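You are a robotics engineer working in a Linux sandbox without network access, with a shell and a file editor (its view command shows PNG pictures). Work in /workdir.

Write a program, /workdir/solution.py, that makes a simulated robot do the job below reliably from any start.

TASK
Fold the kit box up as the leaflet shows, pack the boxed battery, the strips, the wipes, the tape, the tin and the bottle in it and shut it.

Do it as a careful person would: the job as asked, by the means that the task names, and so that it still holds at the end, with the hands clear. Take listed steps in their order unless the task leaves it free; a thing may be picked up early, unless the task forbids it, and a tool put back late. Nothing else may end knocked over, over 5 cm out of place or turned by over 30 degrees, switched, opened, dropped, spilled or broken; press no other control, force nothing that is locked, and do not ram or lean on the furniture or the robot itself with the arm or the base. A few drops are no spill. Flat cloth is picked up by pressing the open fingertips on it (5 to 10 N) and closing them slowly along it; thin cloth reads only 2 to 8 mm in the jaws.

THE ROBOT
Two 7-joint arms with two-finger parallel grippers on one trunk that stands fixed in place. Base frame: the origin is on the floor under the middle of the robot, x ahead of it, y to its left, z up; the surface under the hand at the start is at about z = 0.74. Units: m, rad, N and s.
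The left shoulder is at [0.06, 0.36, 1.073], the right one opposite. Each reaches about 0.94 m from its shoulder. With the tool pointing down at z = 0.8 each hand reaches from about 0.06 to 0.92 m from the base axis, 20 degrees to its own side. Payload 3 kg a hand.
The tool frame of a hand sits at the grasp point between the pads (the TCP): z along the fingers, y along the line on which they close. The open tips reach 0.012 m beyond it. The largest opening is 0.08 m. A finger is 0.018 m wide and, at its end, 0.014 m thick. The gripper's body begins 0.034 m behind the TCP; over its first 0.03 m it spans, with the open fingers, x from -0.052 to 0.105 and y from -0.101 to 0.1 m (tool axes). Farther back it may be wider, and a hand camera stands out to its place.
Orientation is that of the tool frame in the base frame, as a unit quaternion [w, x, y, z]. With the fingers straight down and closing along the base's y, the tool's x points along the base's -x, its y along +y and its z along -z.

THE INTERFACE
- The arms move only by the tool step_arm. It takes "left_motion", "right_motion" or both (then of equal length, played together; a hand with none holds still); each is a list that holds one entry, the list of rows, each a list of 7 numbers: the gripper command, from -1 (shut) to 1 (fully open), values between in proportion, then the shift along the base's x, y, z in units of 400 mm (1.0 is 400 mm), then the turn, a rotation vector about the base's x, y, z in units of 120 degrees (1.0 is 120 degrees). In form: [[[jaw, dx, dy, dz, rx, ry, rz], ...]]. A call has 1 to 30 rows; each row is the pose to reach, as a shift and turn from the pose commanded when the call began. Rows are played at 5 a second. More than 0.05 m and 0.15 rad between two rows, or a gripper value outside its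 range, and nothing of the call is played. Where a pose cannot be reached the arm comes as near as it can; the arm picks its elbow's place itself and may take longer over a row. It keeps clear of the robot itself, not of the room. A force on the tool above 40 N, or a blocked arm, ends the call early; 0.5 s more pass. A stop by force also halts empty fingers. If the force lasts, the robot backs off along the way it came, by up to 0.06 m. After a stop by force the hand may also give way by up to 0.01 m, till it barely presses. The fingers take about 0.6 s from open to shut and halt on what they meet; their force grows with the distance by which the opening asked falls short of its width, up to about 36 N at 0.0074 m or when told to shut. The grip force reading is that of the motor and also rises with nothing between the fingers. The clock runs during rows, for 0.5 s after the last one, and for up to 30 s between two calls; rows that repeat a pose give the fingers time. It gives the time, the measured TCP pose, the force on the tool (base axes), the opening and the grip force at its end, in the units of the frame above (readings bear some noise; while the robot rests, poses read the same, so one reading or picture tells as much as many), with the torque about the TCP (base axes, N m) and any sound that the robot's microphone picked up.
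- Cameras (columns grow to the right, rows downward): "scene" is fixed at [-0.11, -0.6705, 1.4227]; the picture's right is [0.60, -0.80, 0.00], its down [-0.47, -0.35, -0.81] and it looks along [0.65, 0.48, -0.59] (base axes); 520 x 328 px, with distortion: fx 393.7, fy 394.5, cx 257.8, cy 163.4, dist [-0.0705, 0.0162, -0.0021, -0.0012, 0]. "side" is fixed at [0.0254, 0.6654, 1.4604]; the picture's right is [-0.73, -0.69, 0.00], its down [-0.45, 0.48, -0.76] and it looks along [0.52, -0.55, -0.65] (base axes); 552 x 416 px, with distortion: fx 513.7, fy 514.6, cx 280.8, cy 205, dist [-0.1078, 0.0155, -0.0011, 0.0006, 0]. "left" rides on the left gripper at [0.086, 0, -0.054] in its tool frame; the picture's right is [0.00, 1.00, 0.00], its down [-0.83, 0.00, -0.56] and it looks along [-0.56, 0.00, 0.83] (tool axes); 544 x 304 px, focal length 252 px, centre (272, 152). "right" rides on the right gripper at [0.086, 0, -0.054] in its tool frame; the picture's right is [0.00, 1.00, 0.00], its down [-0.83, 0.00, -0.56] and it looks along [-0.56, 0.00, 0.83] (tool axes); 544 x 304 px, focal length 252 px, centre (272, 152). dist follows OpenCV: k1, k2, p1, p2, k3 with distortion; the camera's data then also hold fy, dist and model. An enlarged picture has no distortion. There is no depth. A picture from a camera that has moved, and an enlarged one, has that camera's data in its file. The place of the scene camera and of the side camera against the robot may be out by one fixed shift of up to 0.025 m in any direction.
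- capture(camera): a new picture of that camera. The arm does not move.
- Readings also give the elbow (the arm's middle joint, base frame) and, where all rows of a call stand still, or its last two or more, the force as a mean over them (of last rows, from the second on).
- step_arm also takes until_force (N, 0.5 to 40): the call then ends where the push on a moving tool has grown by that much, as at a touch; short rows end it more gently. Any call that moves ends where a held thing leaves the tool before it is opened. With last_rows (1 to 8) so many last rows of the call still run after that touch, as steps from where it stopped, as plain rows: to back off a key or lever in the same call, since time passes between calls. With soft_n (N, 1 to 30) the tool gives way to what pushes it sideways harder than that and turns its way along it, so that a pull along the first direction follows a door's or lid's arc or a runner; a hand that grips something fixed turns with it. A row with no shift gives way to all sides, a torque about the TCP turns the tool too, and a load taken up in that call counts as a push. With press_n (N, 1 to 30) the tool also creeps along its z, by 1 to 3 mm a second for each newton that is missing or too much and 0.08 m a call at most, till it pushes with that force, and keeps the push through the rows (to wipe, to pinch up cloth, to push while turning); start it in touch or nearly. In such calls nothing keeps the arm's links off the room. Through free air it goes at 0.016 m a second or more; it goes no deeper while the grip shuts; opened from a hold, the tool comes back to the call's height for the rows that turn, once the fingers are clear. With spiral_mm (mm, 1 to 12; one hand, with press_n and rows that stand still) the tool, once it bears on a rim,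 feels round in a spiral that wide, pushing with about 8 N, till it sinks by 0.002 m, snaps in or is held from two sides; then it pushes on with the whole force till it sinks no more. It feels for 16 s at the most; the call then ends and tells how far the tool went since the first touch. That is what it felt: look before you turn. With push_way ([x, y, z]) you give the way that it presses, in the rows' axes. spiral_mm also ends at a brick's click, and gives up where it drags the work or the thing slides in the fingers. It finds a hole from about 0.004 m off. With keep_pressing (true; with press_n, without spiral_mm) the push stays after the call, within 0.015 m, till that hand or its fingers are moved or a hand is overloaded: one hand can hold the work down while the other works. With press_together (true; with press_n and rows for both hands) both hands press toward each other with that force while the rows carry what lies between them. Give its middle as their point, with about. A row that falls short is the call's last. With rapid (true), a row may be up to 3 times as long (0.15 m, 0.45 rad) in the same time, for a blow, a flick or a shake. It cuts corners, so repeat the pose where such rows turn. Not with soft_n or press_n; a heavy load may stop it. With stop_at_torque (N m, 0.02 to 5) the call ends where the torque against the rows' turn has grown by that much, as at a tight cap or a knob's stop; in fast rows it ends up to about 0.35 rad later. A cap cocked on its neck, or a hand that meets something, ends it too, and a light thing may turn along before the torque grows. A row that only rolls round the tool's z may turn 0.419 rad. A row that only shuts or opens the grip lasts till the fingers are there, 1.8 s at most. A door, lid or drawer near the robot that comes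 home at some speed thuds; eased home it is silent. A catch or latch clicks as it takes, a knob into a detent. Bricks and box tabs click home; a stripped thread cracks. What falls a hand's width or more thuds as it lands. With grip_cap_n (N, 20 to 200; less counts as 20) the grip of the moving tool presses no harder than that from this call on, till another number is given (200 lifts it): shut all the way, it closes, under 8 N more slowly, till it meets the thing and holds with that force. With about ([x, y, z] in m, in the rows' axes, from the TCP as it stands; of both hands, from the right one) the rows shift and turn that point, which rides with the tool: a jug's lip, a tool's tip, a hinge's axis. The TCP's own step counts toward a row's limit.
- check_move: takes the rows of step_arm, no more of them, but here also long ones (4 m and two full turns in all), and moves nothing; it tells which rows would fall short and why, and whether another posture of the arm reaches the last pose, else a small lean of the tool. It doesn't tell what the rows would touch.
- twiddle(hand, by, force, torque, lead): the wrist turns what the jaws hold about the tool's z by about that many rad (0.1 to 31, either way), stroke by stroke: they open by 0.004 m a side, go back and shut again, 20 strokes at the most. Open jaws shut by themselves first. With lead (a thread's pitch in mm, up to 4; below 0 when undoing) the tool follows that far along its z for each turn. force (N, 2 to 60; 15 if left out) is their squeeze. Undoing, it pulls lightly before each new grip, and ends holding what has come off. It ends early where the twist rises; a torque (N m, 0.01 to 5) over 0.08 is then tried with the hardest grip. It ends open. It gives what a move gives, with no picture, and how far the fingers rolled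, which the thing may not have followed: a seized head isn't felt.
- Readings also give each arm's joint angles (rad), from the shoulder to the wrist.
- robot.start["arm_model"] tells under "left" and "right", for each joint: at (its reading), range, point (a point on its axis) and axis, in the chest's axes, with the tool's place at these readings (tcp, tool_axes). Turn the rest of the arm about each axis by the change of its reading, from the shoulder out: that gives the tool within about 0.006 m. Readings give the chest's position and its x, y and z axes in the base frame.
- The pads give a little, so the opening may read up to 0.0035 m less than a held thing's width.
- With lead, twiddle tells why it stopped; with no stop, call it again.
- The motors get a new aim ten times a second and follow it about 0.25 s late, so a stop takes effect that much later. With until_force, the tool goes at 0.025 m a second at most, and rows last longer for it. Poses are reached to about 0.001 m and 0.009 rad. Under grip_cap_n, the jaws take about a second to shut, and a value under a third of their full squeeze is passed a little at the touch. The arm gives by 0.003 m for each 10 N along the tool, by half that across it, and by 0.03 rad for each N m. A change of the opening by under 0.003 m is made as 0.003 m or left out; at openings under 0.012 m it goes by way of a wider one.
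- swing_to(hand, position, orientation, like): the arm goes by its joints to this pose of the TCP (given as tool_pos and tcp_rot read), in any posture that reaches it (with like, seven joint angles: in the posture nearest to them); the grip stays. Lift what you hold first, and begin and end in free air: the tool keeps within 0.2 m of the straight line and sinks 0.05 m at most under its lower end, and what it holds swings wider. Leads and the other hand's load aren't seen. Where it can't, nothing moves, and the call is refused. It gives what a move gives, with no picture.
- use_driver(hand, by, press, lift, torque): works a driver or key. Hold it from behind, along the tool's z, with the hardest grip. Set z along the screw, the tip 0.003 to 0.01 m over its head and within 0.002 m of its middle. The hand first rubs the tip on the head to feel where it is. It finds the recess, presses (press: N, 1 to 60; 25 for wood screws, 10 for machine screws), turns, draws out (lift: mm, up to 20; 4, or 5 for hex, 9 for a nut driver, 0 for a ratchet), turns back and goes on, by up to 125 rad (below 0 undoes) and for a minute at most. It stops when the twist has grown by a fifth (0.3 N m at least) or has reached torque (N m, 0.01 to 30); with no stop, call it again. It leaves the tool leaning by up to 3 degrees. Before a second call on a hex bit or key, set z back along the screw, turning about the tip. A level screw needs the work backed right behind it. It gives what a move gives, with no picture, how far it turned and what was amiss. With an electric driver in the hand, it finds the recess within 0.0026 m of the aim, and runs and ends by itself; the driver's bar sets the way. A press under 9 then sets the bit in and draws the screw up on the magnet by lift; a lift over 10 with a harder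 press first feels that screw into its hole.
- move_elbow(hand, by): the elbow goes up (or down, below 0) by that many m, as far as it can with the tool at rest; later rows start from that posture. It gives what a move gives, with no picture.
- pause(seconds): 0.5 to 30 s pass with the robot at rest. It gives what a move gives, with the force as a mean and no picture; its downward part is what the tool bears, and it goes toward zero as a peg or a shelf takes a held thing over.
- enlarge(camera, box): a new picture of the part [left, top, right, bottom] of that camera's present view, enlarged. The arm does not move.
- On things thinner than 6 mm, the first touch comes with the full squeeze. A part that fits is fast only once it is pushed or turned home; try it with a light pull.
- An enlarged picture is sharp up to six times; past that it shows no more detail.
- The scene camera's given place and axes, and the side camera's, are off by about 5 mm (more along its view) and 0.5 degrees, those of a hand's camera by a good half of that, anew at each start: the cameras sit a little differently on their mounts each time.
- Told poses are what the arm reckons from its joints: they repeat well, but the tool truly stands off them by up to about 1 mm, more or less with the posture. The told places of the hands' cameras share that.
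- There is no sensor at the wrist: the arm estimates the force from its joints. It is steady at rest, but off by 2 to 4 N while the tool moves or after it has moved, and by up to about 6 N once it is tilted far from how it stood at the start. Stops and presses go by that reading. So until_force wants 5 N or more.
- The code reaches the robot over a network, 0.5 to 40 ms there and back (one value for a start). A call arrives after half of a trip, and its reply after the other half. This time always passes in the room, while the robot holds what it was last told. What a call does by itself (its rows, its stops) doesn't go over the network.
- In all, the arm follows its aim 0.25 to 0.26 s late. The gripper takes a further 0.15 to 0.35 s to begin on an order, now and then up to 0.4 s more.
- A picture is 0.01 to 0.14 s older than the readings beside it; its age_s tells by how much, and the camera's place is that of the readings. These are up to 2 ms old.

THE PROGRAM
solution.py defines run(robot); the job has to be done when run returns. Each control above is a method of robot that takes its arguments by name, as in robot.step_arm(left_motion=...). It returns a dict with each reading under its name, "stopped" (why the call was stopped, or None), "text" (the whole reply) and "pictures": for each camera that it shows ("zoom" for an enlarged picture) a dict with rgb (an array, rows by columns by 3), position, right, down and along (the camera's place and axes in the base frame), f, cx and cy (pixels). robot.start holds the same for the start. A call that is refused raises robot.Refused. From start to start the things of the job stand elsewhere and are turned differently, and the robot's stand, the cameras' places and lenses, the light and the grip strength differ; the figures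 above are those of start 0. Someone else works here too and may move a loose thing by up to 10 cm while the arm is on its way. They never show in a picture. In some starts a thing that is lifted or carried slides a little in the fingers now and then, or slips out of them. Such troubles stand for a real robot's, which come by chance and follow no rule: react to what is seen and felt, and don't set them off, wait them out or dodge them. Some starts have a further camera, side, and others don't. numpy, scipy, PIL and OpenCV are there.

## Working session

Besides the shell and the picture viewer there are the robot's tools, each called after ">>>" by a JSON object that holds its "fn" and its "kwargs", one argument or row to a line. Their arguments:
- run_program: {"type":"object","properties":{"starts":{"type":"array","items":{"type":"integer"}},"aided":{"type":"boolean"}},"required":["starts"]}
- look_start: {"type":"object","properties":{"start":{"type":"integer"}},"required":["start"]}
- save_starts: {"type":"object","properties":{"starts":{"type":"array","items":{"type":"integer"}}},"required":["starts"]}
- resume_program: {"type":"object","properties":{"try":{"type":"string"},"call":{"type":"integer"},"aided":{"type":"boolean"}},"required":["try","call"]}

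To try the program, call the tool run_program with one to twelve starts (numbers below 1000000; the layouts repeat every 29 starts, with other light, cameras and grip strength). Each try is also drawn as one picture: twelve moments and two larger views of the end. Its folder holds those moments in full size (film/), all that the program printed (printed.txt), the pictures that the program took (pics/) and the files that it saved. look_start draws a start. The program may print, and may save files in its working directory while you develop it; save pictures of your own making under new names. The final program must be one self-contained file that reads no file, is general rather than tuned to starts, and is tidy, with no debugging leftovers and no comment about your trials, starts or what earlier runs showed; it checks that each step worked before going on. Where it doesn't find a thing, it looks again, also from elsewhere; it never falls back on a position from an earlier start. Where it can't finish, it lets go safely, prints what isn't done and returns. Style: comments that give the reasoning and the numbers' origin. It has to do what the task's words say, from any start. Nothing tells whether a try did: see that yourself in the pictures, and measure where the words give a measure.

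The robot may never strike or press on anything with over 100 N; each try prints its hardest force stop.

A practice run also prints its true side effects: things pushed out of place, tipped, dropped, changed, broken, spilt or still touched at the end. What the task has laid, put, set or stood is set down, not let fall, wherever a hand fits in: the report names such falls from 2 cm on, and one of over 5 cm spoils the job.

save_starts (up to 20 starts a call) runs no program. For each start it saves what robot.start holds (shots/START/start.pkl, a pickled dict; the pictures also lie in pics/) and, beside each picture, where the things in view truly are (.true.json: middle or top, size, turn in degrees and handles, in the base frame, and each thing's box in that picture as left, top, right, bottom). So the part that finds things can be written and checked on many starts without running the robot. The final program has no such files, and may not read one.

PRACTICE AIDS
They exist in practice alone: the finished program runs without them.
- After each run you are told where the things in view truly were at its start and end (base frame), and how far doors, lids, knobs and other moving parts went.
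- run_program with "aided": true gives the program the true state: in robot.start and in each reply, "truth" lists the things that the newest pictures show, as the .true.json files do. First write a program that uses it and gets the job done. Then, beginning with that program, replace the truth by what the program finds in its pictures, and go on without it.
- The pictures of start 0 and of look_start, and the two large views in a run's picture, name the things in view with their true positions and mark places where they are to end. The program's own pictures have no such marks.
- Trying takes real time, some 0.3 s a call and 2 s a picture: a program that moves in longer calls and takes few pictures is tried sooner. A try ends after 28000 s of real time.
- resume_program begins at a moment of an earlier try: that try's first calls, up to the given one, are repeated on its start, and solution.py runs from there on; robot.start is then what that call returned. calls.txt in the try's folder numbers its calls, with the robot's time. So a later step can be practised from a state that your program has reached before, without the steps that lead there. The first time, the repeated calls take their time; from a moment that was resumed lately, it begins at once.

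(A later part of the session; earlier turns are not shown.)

```bash
cd /workdir && sed -n 460,920p dev/job.py
```

```text
        self.folds.update({name: 89 for name in self.folds if 'side' in name and self.arms.clicks})
        self.inspect(*GUESSES['front'])
        if self.arms.clicks < 2 or self.folds['front'] < 84:
            raise Upset('the tabs are not in their slots')
        self.folds.update(GUESSES['front'][0])

    def fold_flap(self):
        """The flap is left short of square, so that it bears on the inner wall: its friction keeps the lid shut."""
        if self.folds.get('flap', 0) < 70:
            self.hold_for(self.F, 0, 195, attitude(-90, 25, -90), 27, self.B, (0, 350), attitude(90))
            self.fold_panel('flap', self.B, self.F, (0, 307), np.zeros(3), 41, 90, 132)
            self.expect('flap', 70)

    def fold_wing(self, name):
        """The wings are left beyond square, so that they pass inside the side walls."""
        if self.folds.get(name, 0) >= 89:
            return
        if 'near' in name:
            self.hold_for(self.F, -82, 224, attitude(-90, 22, -90), 27, self.B, (156, 248), attitude(90))
            self.fold_panel(name, self.B, self.F, (102, 248), np.array([0, 26, 0]), 41.5, 90, 165)
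        else:
            # With the hands' bodies along v, they stay clear of the leaflet.
            self.hold_for(self.F, 78, 224, attitude(-90, 22, -90), 27, self.B, (-153, 276), attitude(0))
            self.fold_panel(name, self.B, self.F, (-102, 248), np.array([0, 26, 0]), 41.5, 0, 165, 20)
        self.expect(name, 89)

    def on_lid(self, back, lid, r, R, edge):
        """The finger's point `edge` on the lid's outside, r from its crease; the lid's end rests on its side while it is low."""
        def along(a):
            return np.array([0, cos(a), sin(a)])
        slope, low = back + lid, back + lid < 90
        p = [0, 89, 1.5] + 50 * along(back) + (168 if low else r) * along(slope) + 1.5 * along(slope - 90)
        return self.box.pose(p, R, TIP + edge - UP * 16 * low)

    def fold_back(self):
        """Raises the back wall against the ears. The lid's weight takes it down to about 30 degrees again."""
        arms, F, B, flap = self.arms, self.F, self.B, self.folds['flap']

        def grip(a):
            return ([0, 89, 1.5] + turn([1, 0, 0], a) @ [0, 218 + 20 * cos(flap), 20 * sin(flap)],
                    turn([1, 0, 0], flap - 90 + min(a, 48)) @ attitude(0))

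        def lifting(slope, lid=8):
            return self.on_lid(slope - lid, lid, 152, attitude(90, np.clip(60 - slope * 2 / 3, 0, 45), 90), [-9, 0, 0])

        # The empty tray would tip, so F holds it by the front wall.
        start = self.folds.get('back', 0) + self.folds.get('lid', 0)
        self.hover({F: ((0, -85.7), attitude(0), 40), B: (*grip(start), 40)})
        self.check()
        self.descend(F, [0, -85.7, 30], attitude(0))
        arms.move(F, opening=0, grip_cap_n=20)
        if start < 20:
            self.descend(B, *grip(start))
            arms.move(B, opening=0, grip_cap_n=20)
            show(self, 'pinched', B, F)  # DEV
            if arms.opening(B) < 1.2:
                raise Upset('the flap is not between the fingers')
            arms.move(B, *[self.box.pose(*grip(a)) for a in np.arange(start + 3, 58, 3)])
            arms.pause(3)
            arms.move(B, *[self.box.pose(*grip(a)) for a in range(54, 26, -3)])
            arms.move(B, opening=50)
            p, R = self.tip(B)
            arms.move(B, self.box.pose(p - R[:, 2] * 45, R))
            show(self, 'clear', B)  # DEV
        p, R = self.box.unpose(lifting(25))
        self.hover({B: (p + [0, 35, 0], R, 0)}, 200)
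        self.descend(B, p + [0, 35, 0], R)
        arms.move(B, *[lifting(slope) for slope in (25, 35, 45, 60, 75, 88)], lifting(102, 12), step=10)
        show(self, 'up', B)  # DEV
        arms.pause(2)
        arms.move(B, *[lifting(slope) for slope in (88, 75, 60, 48)], step=20)
        p, R = self.tip(B)
        arms.move(B, self.box.pose(p + [0, 40, 0], R))
        arms.move(F, opening=50)
        self.folds.update(back=30, lid=3)
        self.inspect(*[dict(back=a, lid=b) for a, b in ((30, 3), (45, 3), (15, 0), (0, 0))])
        if self.folds['back'] + self.folds['lid'] < 20:
            raise Upset('the back wall did not come up')

    # ------------------------------------------------------------ making room

    def make_room(self):
        """Slides the box to where the hands reach it and clear the leaflet; items that lie in the way go aside first."""
        to_fold = [name for name in STEPS if name not in self.done]
        for _ in range(6):
            goal, blocked, cost = plan_place(self.box, self.folds, to_fold, self.leaflet, self.edge, self.loose(), 'near side' in self.done)
            if to_fold[0] == 'back':
                raised = {**self.folds, 'back': 33}
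                blocked += [name for name, spot in self.loose().items() if self.choose_grasp(name, spot, raised).cost > 50]
            log('plan', goal.origin[:2].round(), round(goal.yaw), blocked, round(cost, 1))  # DEV
            if blocked:
                self.put_aside(blocked[0], goal)
            elif goal is not self.box:
                self.slide(goal)
            else:
                return
            self.inspect()

    def slide(self, goal):
        """Pressing on the blank doesn't drag it, so it is led by the near side wall."""
        arms, hand, R = self.arms, self.B, turn([0, 1, 0], 6) @ attitude(90)
        p = np.array([106.5 + 22 * sin(6), 50, 22])
        self.park(self.F)
        self.hover({hand: (p, R, 50)})
        self.check()
        self.descend(hand, p, R)
        arms.move(hand, opening=0, grip_cap_n=30)
        show(self, 'pinched', hand)  # DEV
        if not 1.2 < arms.opening(hand) < 12:
            raise Upset('the side wall is not between the fingers')
        now = np.r_[self.box.origin[:2], goal.yaw + wrap(self.box.yaw - goal.yaw)]
        places = [Frame(*slide_way(now, np.r_[goal.origin[:2], goal.yaw], k), goal.mirror) for k in np.linspace(0, 1, 7)]
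        try:
            arms.move(hand, *[place.pose(p + UP, R) for place in places], step=6, twist=2, carrying=True)
        finally:
            self.box = min(places, key=lambda place: np.linalg.norm(place.pose(p, R)[0] - arms.pose(hand)[0]))
        show(self, 'slid', hand)  # DEV
        arms.move(hand, opening=40)

    # ------------------------------------------------------------ carrying (base frame)

    def obstacles(self, but, folds=None):
        others = [item_points(name, spot) for name, spot in self.items.items() if name != but]
        return np.vstack([box_points(self.box, folds or self.folds), self.clutter, *others])

    def choose_grasp(self, name, spot, folds=None):
        """The plainest grip that the arm reaches and that keeps the hand off the box, the leaflet and the other things."""
        length, width, height, _ = ITEMS[name]
        p = spot.middle + UP * (GRIP_HEIGHT - height / 2)
        hand = min(HANDS, key=lambda h: np.linalg.norm(p[:2] - SHOULDERS[h]))
        points = self.obstacles(name, folds)
        points = points[np.linalg.norm((points - p)[:, :2], axis=1) < 260]
        # A carton that is gripped askew turns into line as the fingers shut.
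        sides = [(a, width, 0) for a in range(0, 360, 15) if name in ROUND]
        sides += [(spot.yaw + a + skew, width, skew) for a in (0, 180) for skew in (0, 16, -16) if name not in ROUND]
        sides += [(spot.yaw + a, length, 0) for a in (90, 270) if name in ('wipes', 'strips')]
        grasps = []
        for (camera, across, skew), lean, spare in itertools.product(sides, (0, 15, -15, 28, -28), (22, 10)):
            R, opening = attitude(camera, lean, camera), min(across + spare + abs(skew) / 2, 80)
            tcp = p + UP * 9 * abs(sin(lean)) - R @ TIP
            cost = abs(wrap(camera - 180)) / 120 + 3 * (lean != 0) + abs(lean) / 15 + 4 * (across != width) + 5 * (skew != 0) + (spare < 20)
            cost += 60 * (abs(wrist_roll(hand, (tcp, R))) > 160)
            reach, least = stretch(hand, (tcp, R))
            cost += 60 * (not least - 35 < reach < REACH + 5) + max(0, reach - REACH + 20, least - reach) / 4
            if cost < min((g.cost for g in grasps), default=np.inf):
                blocks = hand_blocks(opening)
                gap = min(gap_to(points, (tcp, R), blocks[:4]) + 3, gap_to(points, (tcp, R), blocks[4:]) - 3,
                          self.leaflet.gap(hand_corners(tcp + R @ TIP, R)).min() - 5)
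                grasps.append(Grasp(cost + 100 * (gap < 3) + max(0, 14 - gap) / 4, hand, R, across, opening, lean == 0 and across == width))
        return min(grasps, key=lambda g: g.cost)

    def travel(self, hand, p, R, opening=None):
        """Brings the fingertips to p, as low as is clear on the way: what slips then doesn't fall far."""
        name, (q, Q) = self.held.get(hand), self.arms.aim[hand]
        q, points = q + Q @ TIP, self.obstacles(name)
        blocks = np.vstack([hand_blocks(self.arms.jaw[hand] if name else 80), [(-55, 55, -36, 36, 22)][:bool(name)] or np.empty((0, 5))])
        for z in np.arange(p[2], TABLE + 320, 15):
            way = [(np.r_[q[:2], max(q[2], z)] - Q @ TIP, Q), (np.r_[p[:2], z] - R @ TIP, R)]
            rows = self.arms.route(hand, way, step=25, twist=12)[len(self.arms.route(hand, way[:1], step=25)):]
            if all(gap_to(points, row, blocks) > 6 and self.leaflet.gap(hand_corners(row[0] + row[1] @ TIP, row[1])).min() > 8 for row in rows[:-1]):
                break
        way[1] += (self.arms.jaw[hand] if opening is None else opening,)
        self.arms.go({hand: way + [(p - R @ TIP, R)]}, carrying=bool(name))

    def park(self, hand):
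        """Out of the other hand's way, with the tray in view."""
        p, R = self.tip(hand)
        goal = np.array([max(380, self.box.origin[0] - 100), SHOULDERS[hand][1] + 40 * np.sign(SHOULDERS[hand][1]), TABLE + 290])
        if np.linalg.norm(self.arms.aim[hand][0] - goal) > 30:
            self.arms.go({hand: [self.box.pose([p[0], p[1], max(p[2], self.top() + 40)], R), (goal, attitude(180, 12, 0))]})

    def seek(self, name):
        """Looks for an item that isn't where it was: from above the box, then all over the table."""
        for stations in (None, SURVEY[:2], SURVEY[2:] + SURVEY[:1], SECOND_LOOK + SURVEY[:1]):
            if stations is None:
                self.stand_back()
            views = self.look_round(stations) if stations else [self.view(hand) for hand in HANDS]
            if not self.find_items(views, [name], np.inf if stations else 200):
                return
        raise Upset(f'the {name} is not seen')

    def pick(self, name):
        """Looks at the item from just above it, takes it and answers with the grasp."""
        arms, height = self.arms, ITEMS[name][2]
        if name not in self.items:
            self.seek(name)
        for _ in range(5):
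            spot = self.items[name]
            grasp = self.choose_grasp(name, spot)
            log('grasp', name, spot.middle.round(), round(spot.yaw), f'cost {grasp.cost:.1f}', grasp.hand, round(bearing(grasp.R[:, 0])), grasp.opening, grasp.plain)  # DEV
            if grasp.cost > 55:
                raise Upset(f'there is no room to take the {name}')
            hand, R = grasp.hand, grasp.R
            self.park(HANDS[hand == 'left'])
            self.travel(hand, np.r_[spot.middle[:2], TABLE + 70], R, grasp.opening)
            view = self.view(hand)
            spots = [s for s in find_item(view, name, spot.middle[2] - height / 2, spot.middle, 130) if s.score > 0.62]
            item_seen(self, name, spots, view)  # DEV
            if not spots:
                self.seek(name)
                continue
            self.items[name] = seen_at = min(spots, key=lambda s: np.linalg.norm(s.middle - spot.middle))
            spin = wrap(seen_at.yaw - spot.yaw, 180)
            if np.linalg.norm(seen_at.middle - spot.middle) > 10 or abs(spin) > 10:
                continue
            R = turn(UP, spin) @ R
            tcp = seen_at.middle + UP * (GRIP_HEIGHT - height / 2 + 9 * abs(R[2, 0])) - R @ TIP
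            arms.move(hand, (tcp + UP * 45, R), (tcp + UP * 22, R), step=15)
            if not self.lower(hand, tcp, R):
                raise Upset(f'a finger met something beside the {name}')
            arms.move(hand, opening=0, grip_cap_n=20)
            show(self, 'gripped', hand)  # DEV
            if not -6 < arms.opening(hand) - grasp.width < 3:
                raise Upset(f'the {name} is not between the fingers')
            self.held[hand] = name
            arms.move(hand, (tcp + UP * 20, R), step=10, carrying=True)
            return grasp._replace(R=R)
        raise Upset(f'the {name} is not seen from close by')

    def lower(self, hand, tcp, R, slack=2.0):
        """Feels down to this pose; answers whether it came within `slack` of it before it met something."""
        for _ in range(3):
            before = self.arms.pose(hand)[0][2]
            if self.arms.move(hand, (tcp, R), step=5, until_force=8, may_stop=True, carrying=hand in self.held):
                return True
            if 'left the tool' in self.arms.last['stopped']:
                raise Upset('it slipped from the fingers')
            if before - self.arms.pose(hand)[0][2] < 1 and self.arms.force(hand)[2] > 8:
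                break
        return self.arms.pose(hand)[0][2] - tcp[2] < slack

    def set_down(self, name, grasp, middle, R, spare):
        """Sets the held item down with its middle at this place, which its place in the fingers is allowed for."""
        arms, hand, height = self.arms, grasp.hand, ITEMS[name][2]
        below = UP * (height / 2 - GRIP_HEIGHT - 9 * abs(R[2, 0]))
        local = self.box.local(middle)
        self.travel(hand, np.r_[middle[:2], TABLE + 72], R)
        if not -6 < arms.opening(hand) - grasp.width < 3:
            raise Upset(f'the {name} slipped from the fingers')
        views = self.check() if middle[2] - height / 2 > TABLE + 1 else [self.view(h) for h in HANDS]
        middle = self.box.point(local) if middle[2] - height / 2 > TABLE + 1 else middle
        held = arms.pose(hand)[0] + R @ TIP + below
        spots = [s for s in find_item(views[HANDS.index(hand)], name, held[2] - height / 2, held, 25) if s.score > 0.5]
        along = heading(bearing(R[:, 0]))
        off = along * np.clip((spots[0].middle - held) @ along, -20, 20) if spots else 0
        log('in hand', name, [(round(s.score, 2), ((s.middle - held) @ turn(UP, bearing(along))).round(1).tolist(), round(wrap(s.yaw - bearing(along), 180))) for s in spots])  # DEV
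        tcp = middle - off - below - R @ TIP
        arms.move(hand, (np.r_[tcp[:2], arms.aim[hand][0][2]], R), carrying=True)
        if not self.lower(hand, tcp, R, 10):
            raise Upset(f'the {name} met something on its way down')
        show(self, 'set', hand)  # DEV
        arms.move(hand, opening=min(grasp.width + spare, 80))
        del self.held[hand]
        self.items[name] = Spot(middle, bearing(along) + 90 * (grasp.width != ITEMS[name][1]), 1)
        arms.move(hand, (tcp + UP * 25, R), step=8)
        arms.go({hand: [(tcp + UP * 75, R)]})

    def put_aside(self, name, goal):
        """To the nearest free place where it is out of the box's way and easy to take again."""
        spot, (length, _, height, _) = self.items[name], ITEMS[name]
        places = block(np.arange(self.edge[0] + 60, 760, 15), np.arange(*self.span, 15), (TABLE + height / 2,))
        floor = Floor({**self.folds, 'back': 0, 'lid': 0}, [n for n in STEPS if n not in self.done])
        others = np.vstack([self.clutter, *[item_points(n, s) for n, s in self.items.items() if n != name]])
        now, then = np.r_[self.box.origin[:2], goal.yaw + wrap(self.box.yaw - goal.yaw)], np.r_[goal.origin[:2], goal.yaw]
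        room = [floor.gap(Frame(*slide_way(now, then, k), goal.mirror).local(places)) - 15 for k in np.linspace(0, 1, 5)]
        room.append(np.linalg.norm(places[:, None, :2] - others[None, :, :2], axis=2).min(1) - 25)
        room = np.min(room, 0) - length / 2
        best = (np.inf,)
        for k in np.argsort(np.linalg.norm(places - spot.middle, axis=1) + 20 * np.maximum(-room, 0))[:40]:
            for yaw in (0,) if name in ROUND else (0, 90):
                cost = self.choose_grasp(name, Spot(places[k], yaw, 1), {**self.folds, 'back': max(33, self.folds.get('back', 0))}).cost
                best = min(best, (cost + np.linalg.norm(places[k] - spot.middle) / 100 + max(-room[k], 0), k, yaw))
        _, k, yaw = best
        log('aside', name, places[k], yaw, best[0])  # DEV
        grasp = self.pick(name)
        camera = bearing(self.choose_grasp(name, Spot(places[k], yaw, 1)).R[:, 0])
        camera += (90 if camera % 360 < 180 else -90) * (grasp.width != ITEMS[name][1])
        self.set_down(name, grasp, places[k], turn(UP, camera - bearing(grasp.R[:, 0])) @ grasp.R, 14)

    def in_place(self, name):
        """Within the room that the other items leave it; after three tries, anywhere on the tray's floor will do."""
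        spot, (u, v, along) = self.items[name], SLOTS[name]
        if self.attempt > 2:
            return (abs(self.box.local(item_points(name, spot))[:, :2]) < (103, 87)).all() and spot.middle[2] < TABLE + 18
        askew = abs(wrap(spot.yaw - self.box.yaw - along, 180)) * (name not in ROUND)
        return np.linalg.norm(self.box.local(spot.middle)[:2] - (u, v)) < 8 and askew < 8

    def pack(self, name):
        if name not in self.items:
            self.seek(name)
        if self.in_place(name):
            return
        if not self.choose_grasp(name, self.items[name]).plain:
            self.put_aside(name, self.box)
        grasp = self.pick(name)
        if not grasp.plain:
            raise Upset(f'the {name} has moved to an awkward place')
        u, v, along = SLOTS[name]
        middle = self.box.point([u, v, CARD + ITEMS[name][2] / 2])
        poses = [self.box.pose([u, v, 0], attitude(camera)) for camera in {along, -along}]
        self.set_down(name, grasp, middle, min(poses, key=lambda pose: abs(wrist_roll(grasp.hand, pose)))[1], 5)
        view = self.view(grasp.hand)
        spots = [s for s in find_item(view, name, TABLE + CARD, middle, 20) if s.score > 0.55]
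        item_seen(self, name, spots, view)  # DEV
        self.items[name] = spots[0] if spots else self.items[name]
        if not self.in_place(name):
            raise Upset(f'the {name} is not in its place')

    def count_items(self):
        """A last look into the tray. What isn't seen there is sought on the table, and has to be packed again."""
        views = self.inspect()
        for name in ITEMS:
            spots = [s for view in views for s in find_item(view, name, TABLE + CARD, self.items[name].middle, 20) if s.score > 0.4]
            log('count', name, [round(s.score, 2) for s in spots])  # DEV
            if not spots:
                with contextlib.suppress(Upset):
                    self.seek(name)
            if not (abs(self.box.local(self.items[name].middle)[:2]) < (106, 89)).all():
                self.done.remove(name)

    # ------------------------------------------------------------ shutting

    def shut(self):
        """B brings the lid over and holds it; F tucks the flap in behind the inner wall and presses the lid home."""
        arms, F, B = self.arms, self.F, self.B
        R, toe, heel, flap = attitude(-90, 45, -90), TIP - [9, 0, 0], TIP + [9, 0, 0], self.folds['flap']

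        def pushing(back, lid, r, lean, opening):
            outer = back + lid < 90 or lean < 180 - back - lid
            return self.on_lid(back, lid, r, attitude(0, lean, 90), [0, opening / 2 + 13 * outer, 0]) + (opening,)

        def tucking(lid, flap, off=0):
            def along(a):
                return np.array([0, cos(a), sin(a)])
            p = [0, 89, 51.5] + 168 * along(90 + lid) + 26 * along(90 + lid + flap) + (1.5 + off) * along(lid + flap)
            return self.box.pose(p, attitude(-90, 25, -90), toe)

        way = [(slope - 6, 6, 0, min(35, 60 - slope * 0.6), 0) for slope in (25, 35, 45, 60, 75, 88)]
        way += [(89, lid, 152, 8, 0) for lid in (12, 25, 38, 50)]
        now = self.folds['back'] + self.folds['lid']
        way = [state for state in way if state[0] + state[1] > min(now - 15, 138)]
        p, Q = self.box.unpose(pushing(*way[0]))
        self.hover({F: ((0, -110), R, 0), B: (p + [0, 30, 0], Q, 0)}, max(220, self.top() + 30))
        self.check()
        at = self.box.pose
        # F is a stop before the front wall, or B's push would slide the box.
        self.descend(F, [0, -100, 45], R, toe)
        arms.move(F, at([0, -91, 45], R, toe), step=3)
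        self.descend(B, p + [0, 30, 0], Q)
        arms.move(B, *[pushing(*state) for state in way], step=11)
        show(self, 'over', B, F)  # DEV
        # B opens as it goes down the lid, till its rear finger stands behind the back wall as the stop for F's push.
        arms.move(B, *[pushing(90, *state) for state in ((52, 148, 10, 20), (54, 140, 12, 40), (56, 130, 14, 60), (60, 112, 17, 80),
                                                        (66, 88, 21, 80), (72, 62, 24, 80), (72, 74.5, 23.5, 80))], step=6, twist=3)
        show(self, 'straddle', B, F)  # DEV
        arms.move(F, at([0, -115, 48], R, toe), tucking(72, flap, 30), step=15)
        arms.move(F, tucking(72, flap, 5), step=8)
        arms.move(F, *[tucking(*state) for state in ((72, flap), (72, max(flap, 85)), (72, 95), (73, 106), (75, 106), (77.5, 104))], step=2)
        show(self, 'tucked', F, B)  # DEV
        arms.move(B, pushing(90, 78, 75, 18, 80), step=3)
        show(self, 'follow', B, F)  # DEV
        p, Q = self.tip(F)
        arms.move(F, at(p + [0, -20, 4], Q), step=5)
        arms.move(F, at(p + [0, -20, 45], Q), at([0, -62, 98], Q, heel), step=15)
        show(self, 'off flap', F, B)  # DEV
        arms.move(F, *[at([0, -66, h], Q, heel) for h in (80, 53)], step=2.5)
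        show(self, 'pressed', F, B)  # DEV
        arms.pause(5)
        p, R = self.tip(B)
        arms.move(B, at(p + [0, 0, 25], R), at(p + [0, 110, 70], R), step=20)
        arms.move(F, at([0, -66, 62], Q, heel), step=3)
        self.folds.update(GUESSES['lid'][0])
        self.stand_back()
        arms.pause(5)
        if not self.is_shut():
            raise Upset('the lid has not stayed shut')

    def is_shut(self):
        slope, likeness = lid_slope(self.inspect(*GUESSES['lid']), self.box)
        log('lid slope', slope, round(likeness, 2))  # DEV
        return likeness > 0.8 and slope > 178

    # ------------------------------------------------------------ the whole

    def let_go(self):
        """Sets down what a hand still holds and takes both hands clear."""
        arms = self.arms
        for hand in HANDS:
            arms.aim[hand] = arms.pose(hand)
            name = self.held.get(hand)
            if name and arms.opening(hand) > 10:
                p, R = self.items[name].middle + UP * (GRIP_HEIGHT - ITEMS[name][2] / 2), arms.pose(hand)[1]
                self.travel(hand, np.r_[p[:2], TABLE + 72], R)
                self.lower(hand, p + UP * 9 * abs(R[2, 0]) - R @ TIP, R)
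            elif name:
                del self.items[name]
            if arms.jaw[hand] < arms.opening(hand) - 0.7:
                arms.move(hand, opening=min(arms.opening(hand) + (10 if name else 30), 80), may_stop=True)
            self.held.pop(hand, None)
        # The arm that reaches farther lies over the other one, so it rises first.
        for hand in sorted(HANDS, key=lambda h: -arms.pose(h)[0][0]):
            p, R = arms.pose(hand)
            with contextlib.suppress(Upset):
                arms.move(hand, (p + UP * 10, R), (p + UP * 30, R), step=8, free=True, may_stop=True)

    def step(self, name):
        """Does one step. After an upset, it first looks at what has come of the last attempt."""
        if name == 'survey':
            return self.survey()
        if self.attempt and name == 'lid' and self.is_shut():
            return
        if self.attempt and name in PANELS and name not in GUESSES:
            self.measure(name)
        elif self.attempt and name != 'lid':
            self.inspect(*GUESSES.get(name, ()))
        if name not in ITEMS or name == 'battery' or self.attempt:
            self.make_room()
        if name in ITEMS:
            self.pack(name)
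        elif name.endswith(('side', 'ear', 'wing')):
            {'side': self.fold_side, 'ear': self.fold_ear, 'wing': self.fold_wing}[name.split()[-1]](name)
        else:
            {'front': self.fold_front, 'flap': self.fold_flap, 'back': self.fold_back, 'count': self.count_items, 'lid': self.shut}[name]()

    def work(self):
        """Goes through the steps in their order, with six attempts at each."""
        attempts = collections.Counter()
        while len(self.done) < len(STEPS):
            name = next(name for name in STEPS if name not in self.done)
            self.attempt = attempts[name]
            attempts[name] += 1
            try:
                log(f'==== {name} #{self.robot.n} t={self.arms.last["clock"]:.0f}')  # DEV
                if self.attempt:
                    self.let_go()
                self.step(name)
                self.done.append(name)
                self.misses = 0
            except (Upset, self.robot.Refused, ValueError) as why:
                log('!!!! UPSET', repr(why)[:110], [f.name for f in traceback.extract_tb(why.__traceback__)[2:]])  # DEV
                self.misses += 'out of reach' in str(why)
                if self.attempt >= 5:
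                    return self.give_up(why)

    def give_up(self, why):
        with contextlib.suppress(Upset, self.robot.Refused):
            self.let_go()
        with contextlib.suppress(Upset, self.robot.Refused):
            self.arms.go({hand: [(np.r_[p[:2], max(p[2], TABLE + 260)], R)] for hand, (p, R) in self.arms.aim.items()})
        print(f'Stopped because {why}. Not done:', ', '.join(name for name in STEPS if name not in self.done))


STEPS = ('survey', 'near side', 'far side', 'near front ear', 'far front ear', 'near back ear', 'far back ear', 'front', 'flap',
         'near wing', 'far wing', 'back', *ITEMS, 'count', 'lid')
GUESSES = {'front': [dict(front=a, top=b, inner=c) for a, b, c in ((89.5, 88, 92), (78, 35, 60), (52, 52, 45), (50, 25, 5), (22, 22, 18), (20, 5, 0), (6, 4, 0))],
           'back': [dict(back=a, lid=b) for a, b in ((30, 3), (45, 3), (15, 0), (0, 0))],
           'lid': (dict(back=88, lid=92, flap=88), dict(back=75, lid=57, flap=70), dict(back=60, lid=30), dict(back=30, lid=3))}
```

```bash
cd /workdir && cat dev/vision.py
```

```text
# ---------------------------------------------------------------- the blank

def both_ways(half):
    """A panel that is symmetric about the v axis, from the corners on its +u side."""
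    return half + [(-u, v) for u, v in half[::-1]]


def make_panels():
    """name: (parent, point on the crease, heading from the crease to the free edge, flat outline)."""
    panels = {
        'floor': (None, None, None, both_ways([(106.5, -89), (106.5, 89)])),
        'front': ('floor', (0, -89), -90, both_ways([(107, -139), (107, -89)])),
        'top': ('front', (0, -139), -90, both_ways([(103.3, -146), (103.3, -139)])),
        'inner': ('top', (0, -146), -90, both_ways([(41, -194.3), (43, -197.3), (73, -197.3), (75, -194.3), (101.3, -194.3), (103.3, -146)])),
        'back': ('floor', (0, 89), 90, both_ways([(106, 89), (106, 139)])),
        'lid': ('back', (0, 139), 90, both_ways([(102.7, 139), (102.7, 307)])),
        'flap': ('lid', (0, 307), 90, both_ways([(97.5, 307), (85.5, 348.2)]))}
    for s, end in ((1, 'near'), (-1, 'far')):
        def side(*corners):
            return [(s * u, v) for u, v in corners[::s]]
        panels[end + ' side'] = ('floor', (s * 106.5, 0), 90 - s * 90,
                                 side((106.5, -85.7), (156.5, -85.7), (156.5, 85.7), (106.5, 85.7)))
        panels[end + ' front ear'] = (end + ' side', (0, -85.7), -90,
                                      side((109.5, -145.7), (144.5, -145.7), (154.5, -125.5), (154.5, -85.7), (109.5, -85.7)))
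        panels[end + ' back ear'] = (end + ' side', (0, 85.7), 90,
                                     side((109.5, 85.7), (154.5, 85.7), (154.5, 123), (144.5, 143), (109.5, 143)))
        panels[end + ' wing'] = ('lid', (s * 102, 0), 90 - s * 90,
                                 side((102, 146), (111, 147), (121, 154), (136, 175.5), (143.8, 191.5), (143.8, 284.5), (102, 300)))
    return panels


PANELS = make_panels()


def rim_samples(outline, spacing=7.0):
    """Points along an anticlockwise outline (corners left out) and the outline's direction there."""
    points, ways = [], []
    for a, b in zip(np.array(outline, float), np.roll(outline, -1, 0)):
        length = np.linalg.norm(b - a)
        n = max(1, int(length / spacing))
        points += [np.r_[a + (b - a) * (k + 0.5) / n, 0] for k in range(n)]
        ways += [np.r_[(b - a) / length, 0]] * n
    return np.array(points), np.array(ways)


RIMS = {name: rim_samples(panel[3]) for name, panel in PANELS.items()}
CORNERS = {name: np.array([(u, v, 0.0) for u, v in panel[3]]) for name, panel in PANELS.items()}


def unfold(place, folds):
    """Rotation and offset that take each flat panel's middle plane to the base frame."""
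    frames = {}
    for name, (parent, crease, out, _) in PANELS.items():
        if parent is None:
            frames[name] = place.axes, place.point([0, 0, CARD / 2])
            continue
        R, t = frames[parent]
        fold, crease = turn(heading(out - 90), folds.get(name, 0)), np.r_[crease, 0.0]
        frames[name] = R @ fold, t + R @ (crease - fold @ crease)
    return frames


def solids(place, folds):
    """The corners of each panel's two faces, in the base frame."""
    return [np.vstack([CORNERS[name] + [0, 0, w] for w in (-CARD / 2, CARD / 2)]) @ R.T + t
            for name, (R, t) in unfold(place, folds).items()]


# ---------------------------------------------------------------- pictures

class View:
    """One picture of a hand's camera, balanced so that the grey table reads 1 in each colour."""

    def __init__(self, picture, hand, mount, robot_parts):
        self.hand, self.f = hand, picture['f']
        self.middle = np.array([picture['cx'], picture['cy']]) - 0.5
        self.told = np.array(picture['position']) * 1000, np.column_stack([picture[k] for k in ('right', 'down', 'along')])
        self.mount(mount)
        self.colours = None
        rgb = cv2.GaussianBlur(np.array(picture['rgb'], np.float32), (0, 0), 0.7)
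        self.free = self.cover(robot_parts, grow=4) == 0
        pixels, grey = rgb[::3, ::3][self.free[::3, ::3]], np.ones(3, np.float32)
        pixels = pixels[(pixels.mean(1) > 50) & (pixels.mean(1) < 175)]
        for spread in (0.25, 0.15):
            plain = pixels[np.ptp(pixels / grey, axis=1) < spread * (pixels / grey).mean(1)]
            grey = np.median(plain, 0) if len(plain) > 50 else np.float32([110, 110, 110])
        self.rgb = rgb / grey
        r, g, b = cv2.split(self.rgb)
        self.light = (r + g + b) / 3
        self.warmth = r - b
        self.green = (g - (r + b) / 2) / (self.light + 0.1)
        self.card = (self.warmth > 0.2 * (self.light + 0.1)) & (self.warmth < 0.8 * self.light) & (abs(self.green) < 0.12)

    def mount(self, error):
        """Takes out the camera's error on its mount: a shift (mm) and a turn (degrees) in its own axes."""
        place, axes = self.told
        self.place, self.axes = place + axes @ error[:3], axes @ turn(error[3:], 1)

    def depth(self, points):
        return (points - self.place) @ self.axes[:, 2]

    def pixel(self, points):
        q = (points - self.place) @ self.axes
        return self.middle + self.f * q[..., :2] / np.maximum(q[..., 2:], 5)

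    def ground(self, pixels, z):
        ray = np.concatenate([(pixels - self.middle) / self.f, np.ones(np.shape(pixels)[:-1] + (1,))], -1) @ self.axes.T
        return self.place + ray * (z - self.place[2]) / np.minimum(ray[..., 2:], -0.05)

    def cover(self, bodies, grow=0):
        """Where convex bodies (each given by its corners) lie in the picture."""
        mask = np.zeros((int(self.middle[1] * 2 + 1), int(self.middle[0] * 2 + 1)), np.uint8)
        for corners in bodies:
            d = self.depth(corners) - 15
            ahead, behind = corners[d > 0], corners[d <= 0]
            if len(ahead) and len(behind):
                share = (d[d > 0, None] / (d[d > 0, None] - d[None, d <= 0]))[..., None]
                ahead = np.vstack([ahead, (ahead[:, None] * (1 - share) + behind[None] * share).reshape(-1, 3)])
            if len(ahead):
                cv2.fillConvexPoly(mask, cv2.convexHull(np.int32(self.pixel(ahead) * 8)), 1, shift=3)
        return cv2.dilate(mask, np.ones((2 * grow + 1,) * 2, np.uint8))

    @staticmethod
    def read(image, pixels):
        """The image's values at these pixels (rows by columns by 2), 0 outside it."""
        return cv2.remap(np.float32(image), np.float32(pixels), None, cv2.INTER_LINEAR)

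    def plan(self, image, xs, ys, z):
        """The image as seen from above on the level z: rows along x, columns along y."""
        return self.read(image, self.pixel(np.stack([*np.meshgrid(xs, ys, indexing='ij'), np.full((len(xs), len(ys)), z)], -1)))


def outline_matches(view, place, folds, reach):
    """Pairs points of the box's outline with the card's edge in the picture, up to `reach` pixels off."""
    frames, names, local, points, ways, outward = unfold(place, folds), [], [], [], [], []
    for name, (R, t) in frames.items():
        rim, way = RIMS[name]
        out = np.cross(way, [0, 0, 1]) @ R.T
        sight = view.place - (rim @ R.T + t)
        # The outline is that of the face turned to the camera. Cut edges are dark, unless they face up into the light.
        face = np.sign(sight @ R[:, 2]) * np.where((out[:, 2] > 0.5) & ((sight * out).sum(1) > 0), -1, 1)
        rim = rim + np.outer(face, [0, 0, CARD / 2])
        names += [name] * len(rim)
        local.append(rim), points.append(rim @ R.T + t), ways.append(way @ R.T), outward.append(out)
    names, local, points, ways, outward = np.array(names), *map(np.vstack, (local, points, ways, outward))
    at = view.pixel(points)
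    normal = (view.pixel(points + ways) - at) @ [[0, -1], [1, 0]]
    normal *= np.sign(((view.pixel(points + outward) - at) * normal).sum(1, keepdims=True))
    normal /= np.linalg.norm(normal, axis=1, keepdims=True) + 1e-9
    steps = np.arange(-reach - 3, reach + 3.1, 0.5)
    lines = at[:, None] + steps[:, None] * normal[:, None]
    # Only edges against the table count: 4 to 9 mm farther out, the box must have ended.
    beyond = at[:, None] + (np.array([4.0, 6.5, 9])[:, None] * view.f / np.maximum(view.depth(points), 40)[:, None, None] + 1) * normal[:, None]
    free = view.read(view.free, lines) > 0.99
    seen = (view.read(view.cover(solids(place, folds)), beyond).max(1) == 0) & (view.depth(points) > 40)
    seen &= free[:, abs(steps) <= 3].all(1)
    warmth, card = view.read(view.warmth, lines), view.read(view.card, lines) > 0.5
    drop = (warmth[:, :-4] - warmth[:, 4:])[:, 4:-4]
    valid = card[:, :-12] & ~card[:, 12:] & free[:, :-12] & free[:, 12:]
    steps = steps[6:-6]
    k = np.argmax(drop * valid * (1 - 0.5 * abs(steps) / reach), 1)
    rows = np.arange(len(k))
    found = seen & valid[rows, k] & (drop[rows, k] > 0.06)
    share = np.maximum(drop - 0.5 * drop[rows, k, None], 0) * (abs(steps - steps[k, None]) <= 2) + 1e-9
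    edge = at + normal * ((share * steps).sum(1) / share.sum(1))[:, None]
    # The card is known to about 0.6 mm, which close by counts for more than the picture's one pixel.
    normal /= np.hypot(1, 0.6 * view.f / np.maximum(view.depth(points), 40))[:, None]
    return dict(names=names[found], local=local[found], edge=edge[found], normal=normal[found], seen=names[seen])


def misses(view, match, frames):
    """How far, in pixels, each matched point of the outline lies from its edge."""
    points = np.empty_like(match['local'])
    for name, (R, t) in frames.items():
        mine = match['names'] == name
        points[mine] = match['local'][mine] @ R.T + t
    return ((view.pixel(points) - match['edge']) * match['normal']).sum(1)


def fit_box(views, place, folds, slack, mounts=None, reaches=(14, 8, 4, 3), off=40):
    """Fits the box's place, the folds named in `slack` (each with its spread in degrees) and, if given, the mounts."""
    loose, hands = list(slack), list(mounts or ())
    start = np.r_[place.origin[:2], place.yaw, [folds.get(name, 0) for name in loose], np.zeros(6 * len(hands))]
    spread = np.r_[off, off, off / 3, [slack[name] for name in loose], [2, 2, 3, 0.3, 0.3, 0.3] * len(hands)]

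    def model(x):
        for k, hand in enumerate(hands):
            mounts[hand] = x[3 + len(loose) + 6 * k:][:6]
        for view in views if hands else ():
            view.mount(mounts[view.hand])
        return Frame(*x[:3], place.mirror), {**folds, **dict(zip(loose, x[3:]))}

    def residuals(x):
        frames = unfold(*model(x))
        return np.concatenate([misses(view, match, frames) for view, match in zip(views, matches)])

    x = start.copy()
    for reach in reaches:
        matches = [outline_matches(view, *model(x), reach) for view in views]
        r = residuals(x)
        J = np.column_stack([(residuals(x + 0.1 * e) - r) / 0.1 for e in np.eye(len(x))])
        step = np.zeros(len(x))
        for scale in (reach, reach / 2, reach / 4, reach / 4):
            # Neighbouring points share their errors, so each counts as if it were 2 pixels unsure.
            weight = 0.25 / (1 + ((r + J @ step) / scale) ** 2) ** 2
            H = J.T * weight @ J + np.diag(spread ** -2)
            step = np.linalg.solve(H, (start - x) / spread ** 2 - J.T * weight @ r)
        x += step
    good = np.concatenate([match['names'] for match in matches])[abs(residuals(x)) < 1.5]
    seen, unsure = np.concatenate([match['seen'] for match in matches]), np.sqrt(np.diag(np.linalg.inv(H)))
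    return Fit(*model(x), len(good) / max(len(seen), 30), max(*unsure[:2], 2 * unsure[2]), dict(zip(loose, unsure[3:])))


Fit = collections.namedtuple('Fit', 'place folds share unsure unsure_folds')


def search_box(views, place, folds, yaws):
    """The place, anywhere on the table, where the box's shape covers the most card and the least else."""
    cell, z = 8.0, place.origin[2]
    xs, ys, n = np.arange(-300, 1500, cell), np.arange(-1000, 1000, cell), 60
    plans = [view.plan(np.where(view.card, 1, -1) * view.free, xs, ys, z) for view in views]
    best = (-np.inf, place)
    for yaw in yaws:
        bodies, score = solids(Frame(*place.origin[:2], yaw, place.mirror), folds), 0
        for view, plan in zip(views, plans):
            shape = np.zeros((2 * n + 1,) * 2, np.float32)
            for corners in bodies:
                shadow = view.place + (corners - view.place) * (view.place[2] - z) / np.maximum(view.place[2] - corners[:, 2:], 20)
                cv2.fillConvexPoly(shape, cv2.convexHull(np.int32(((shadow - place.origin)[:, 1::-1] / cell + n) * 8)), 1, shift=3)
            score = score + cv2.matchTemplate(plan, shape, cv2.TM_CCORR)
        i, j = np.unravel_index(score.argmax(), score.shape)
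        best = max(best, (score[i, j], Frame(xs[i + n], ys[j + n], yaw, place.mirror)), key=lambda b: b[0])
    return best[1]


def lid_slope(views, place):
    """A lid that is nearly shut lies within the box's outline, but its print shows its height to two cameras.

    Answers with the slope (180 is level) at which the print lies alike in both pictures, and how alike that is.
    """
    print_on_lid, best = block(np.arange(-90, 91, 1.5), np.arange(200, 300, 1.5), (-CARD / 2,)), (-1, 0)
    for slope in np.arange(160, 186, 0.5):
        R, t = unfold(place, dict(back=88, lid=slope - 88))['lid']
        pixels = [view.pixel(print_on_lid @ R.T + t)[None] for view in views]
        free = np.all([view.read(view.free, at) > 0.99 for view, at in zip(views, pixels)], 0)
        if free.mean() > 0.3:
            best = max(best, (np.corrcoef([view.read(view.light, at)[free] for view, at in zip(views, pixels)])[0, 1], slope))
    return best[::-1]
```

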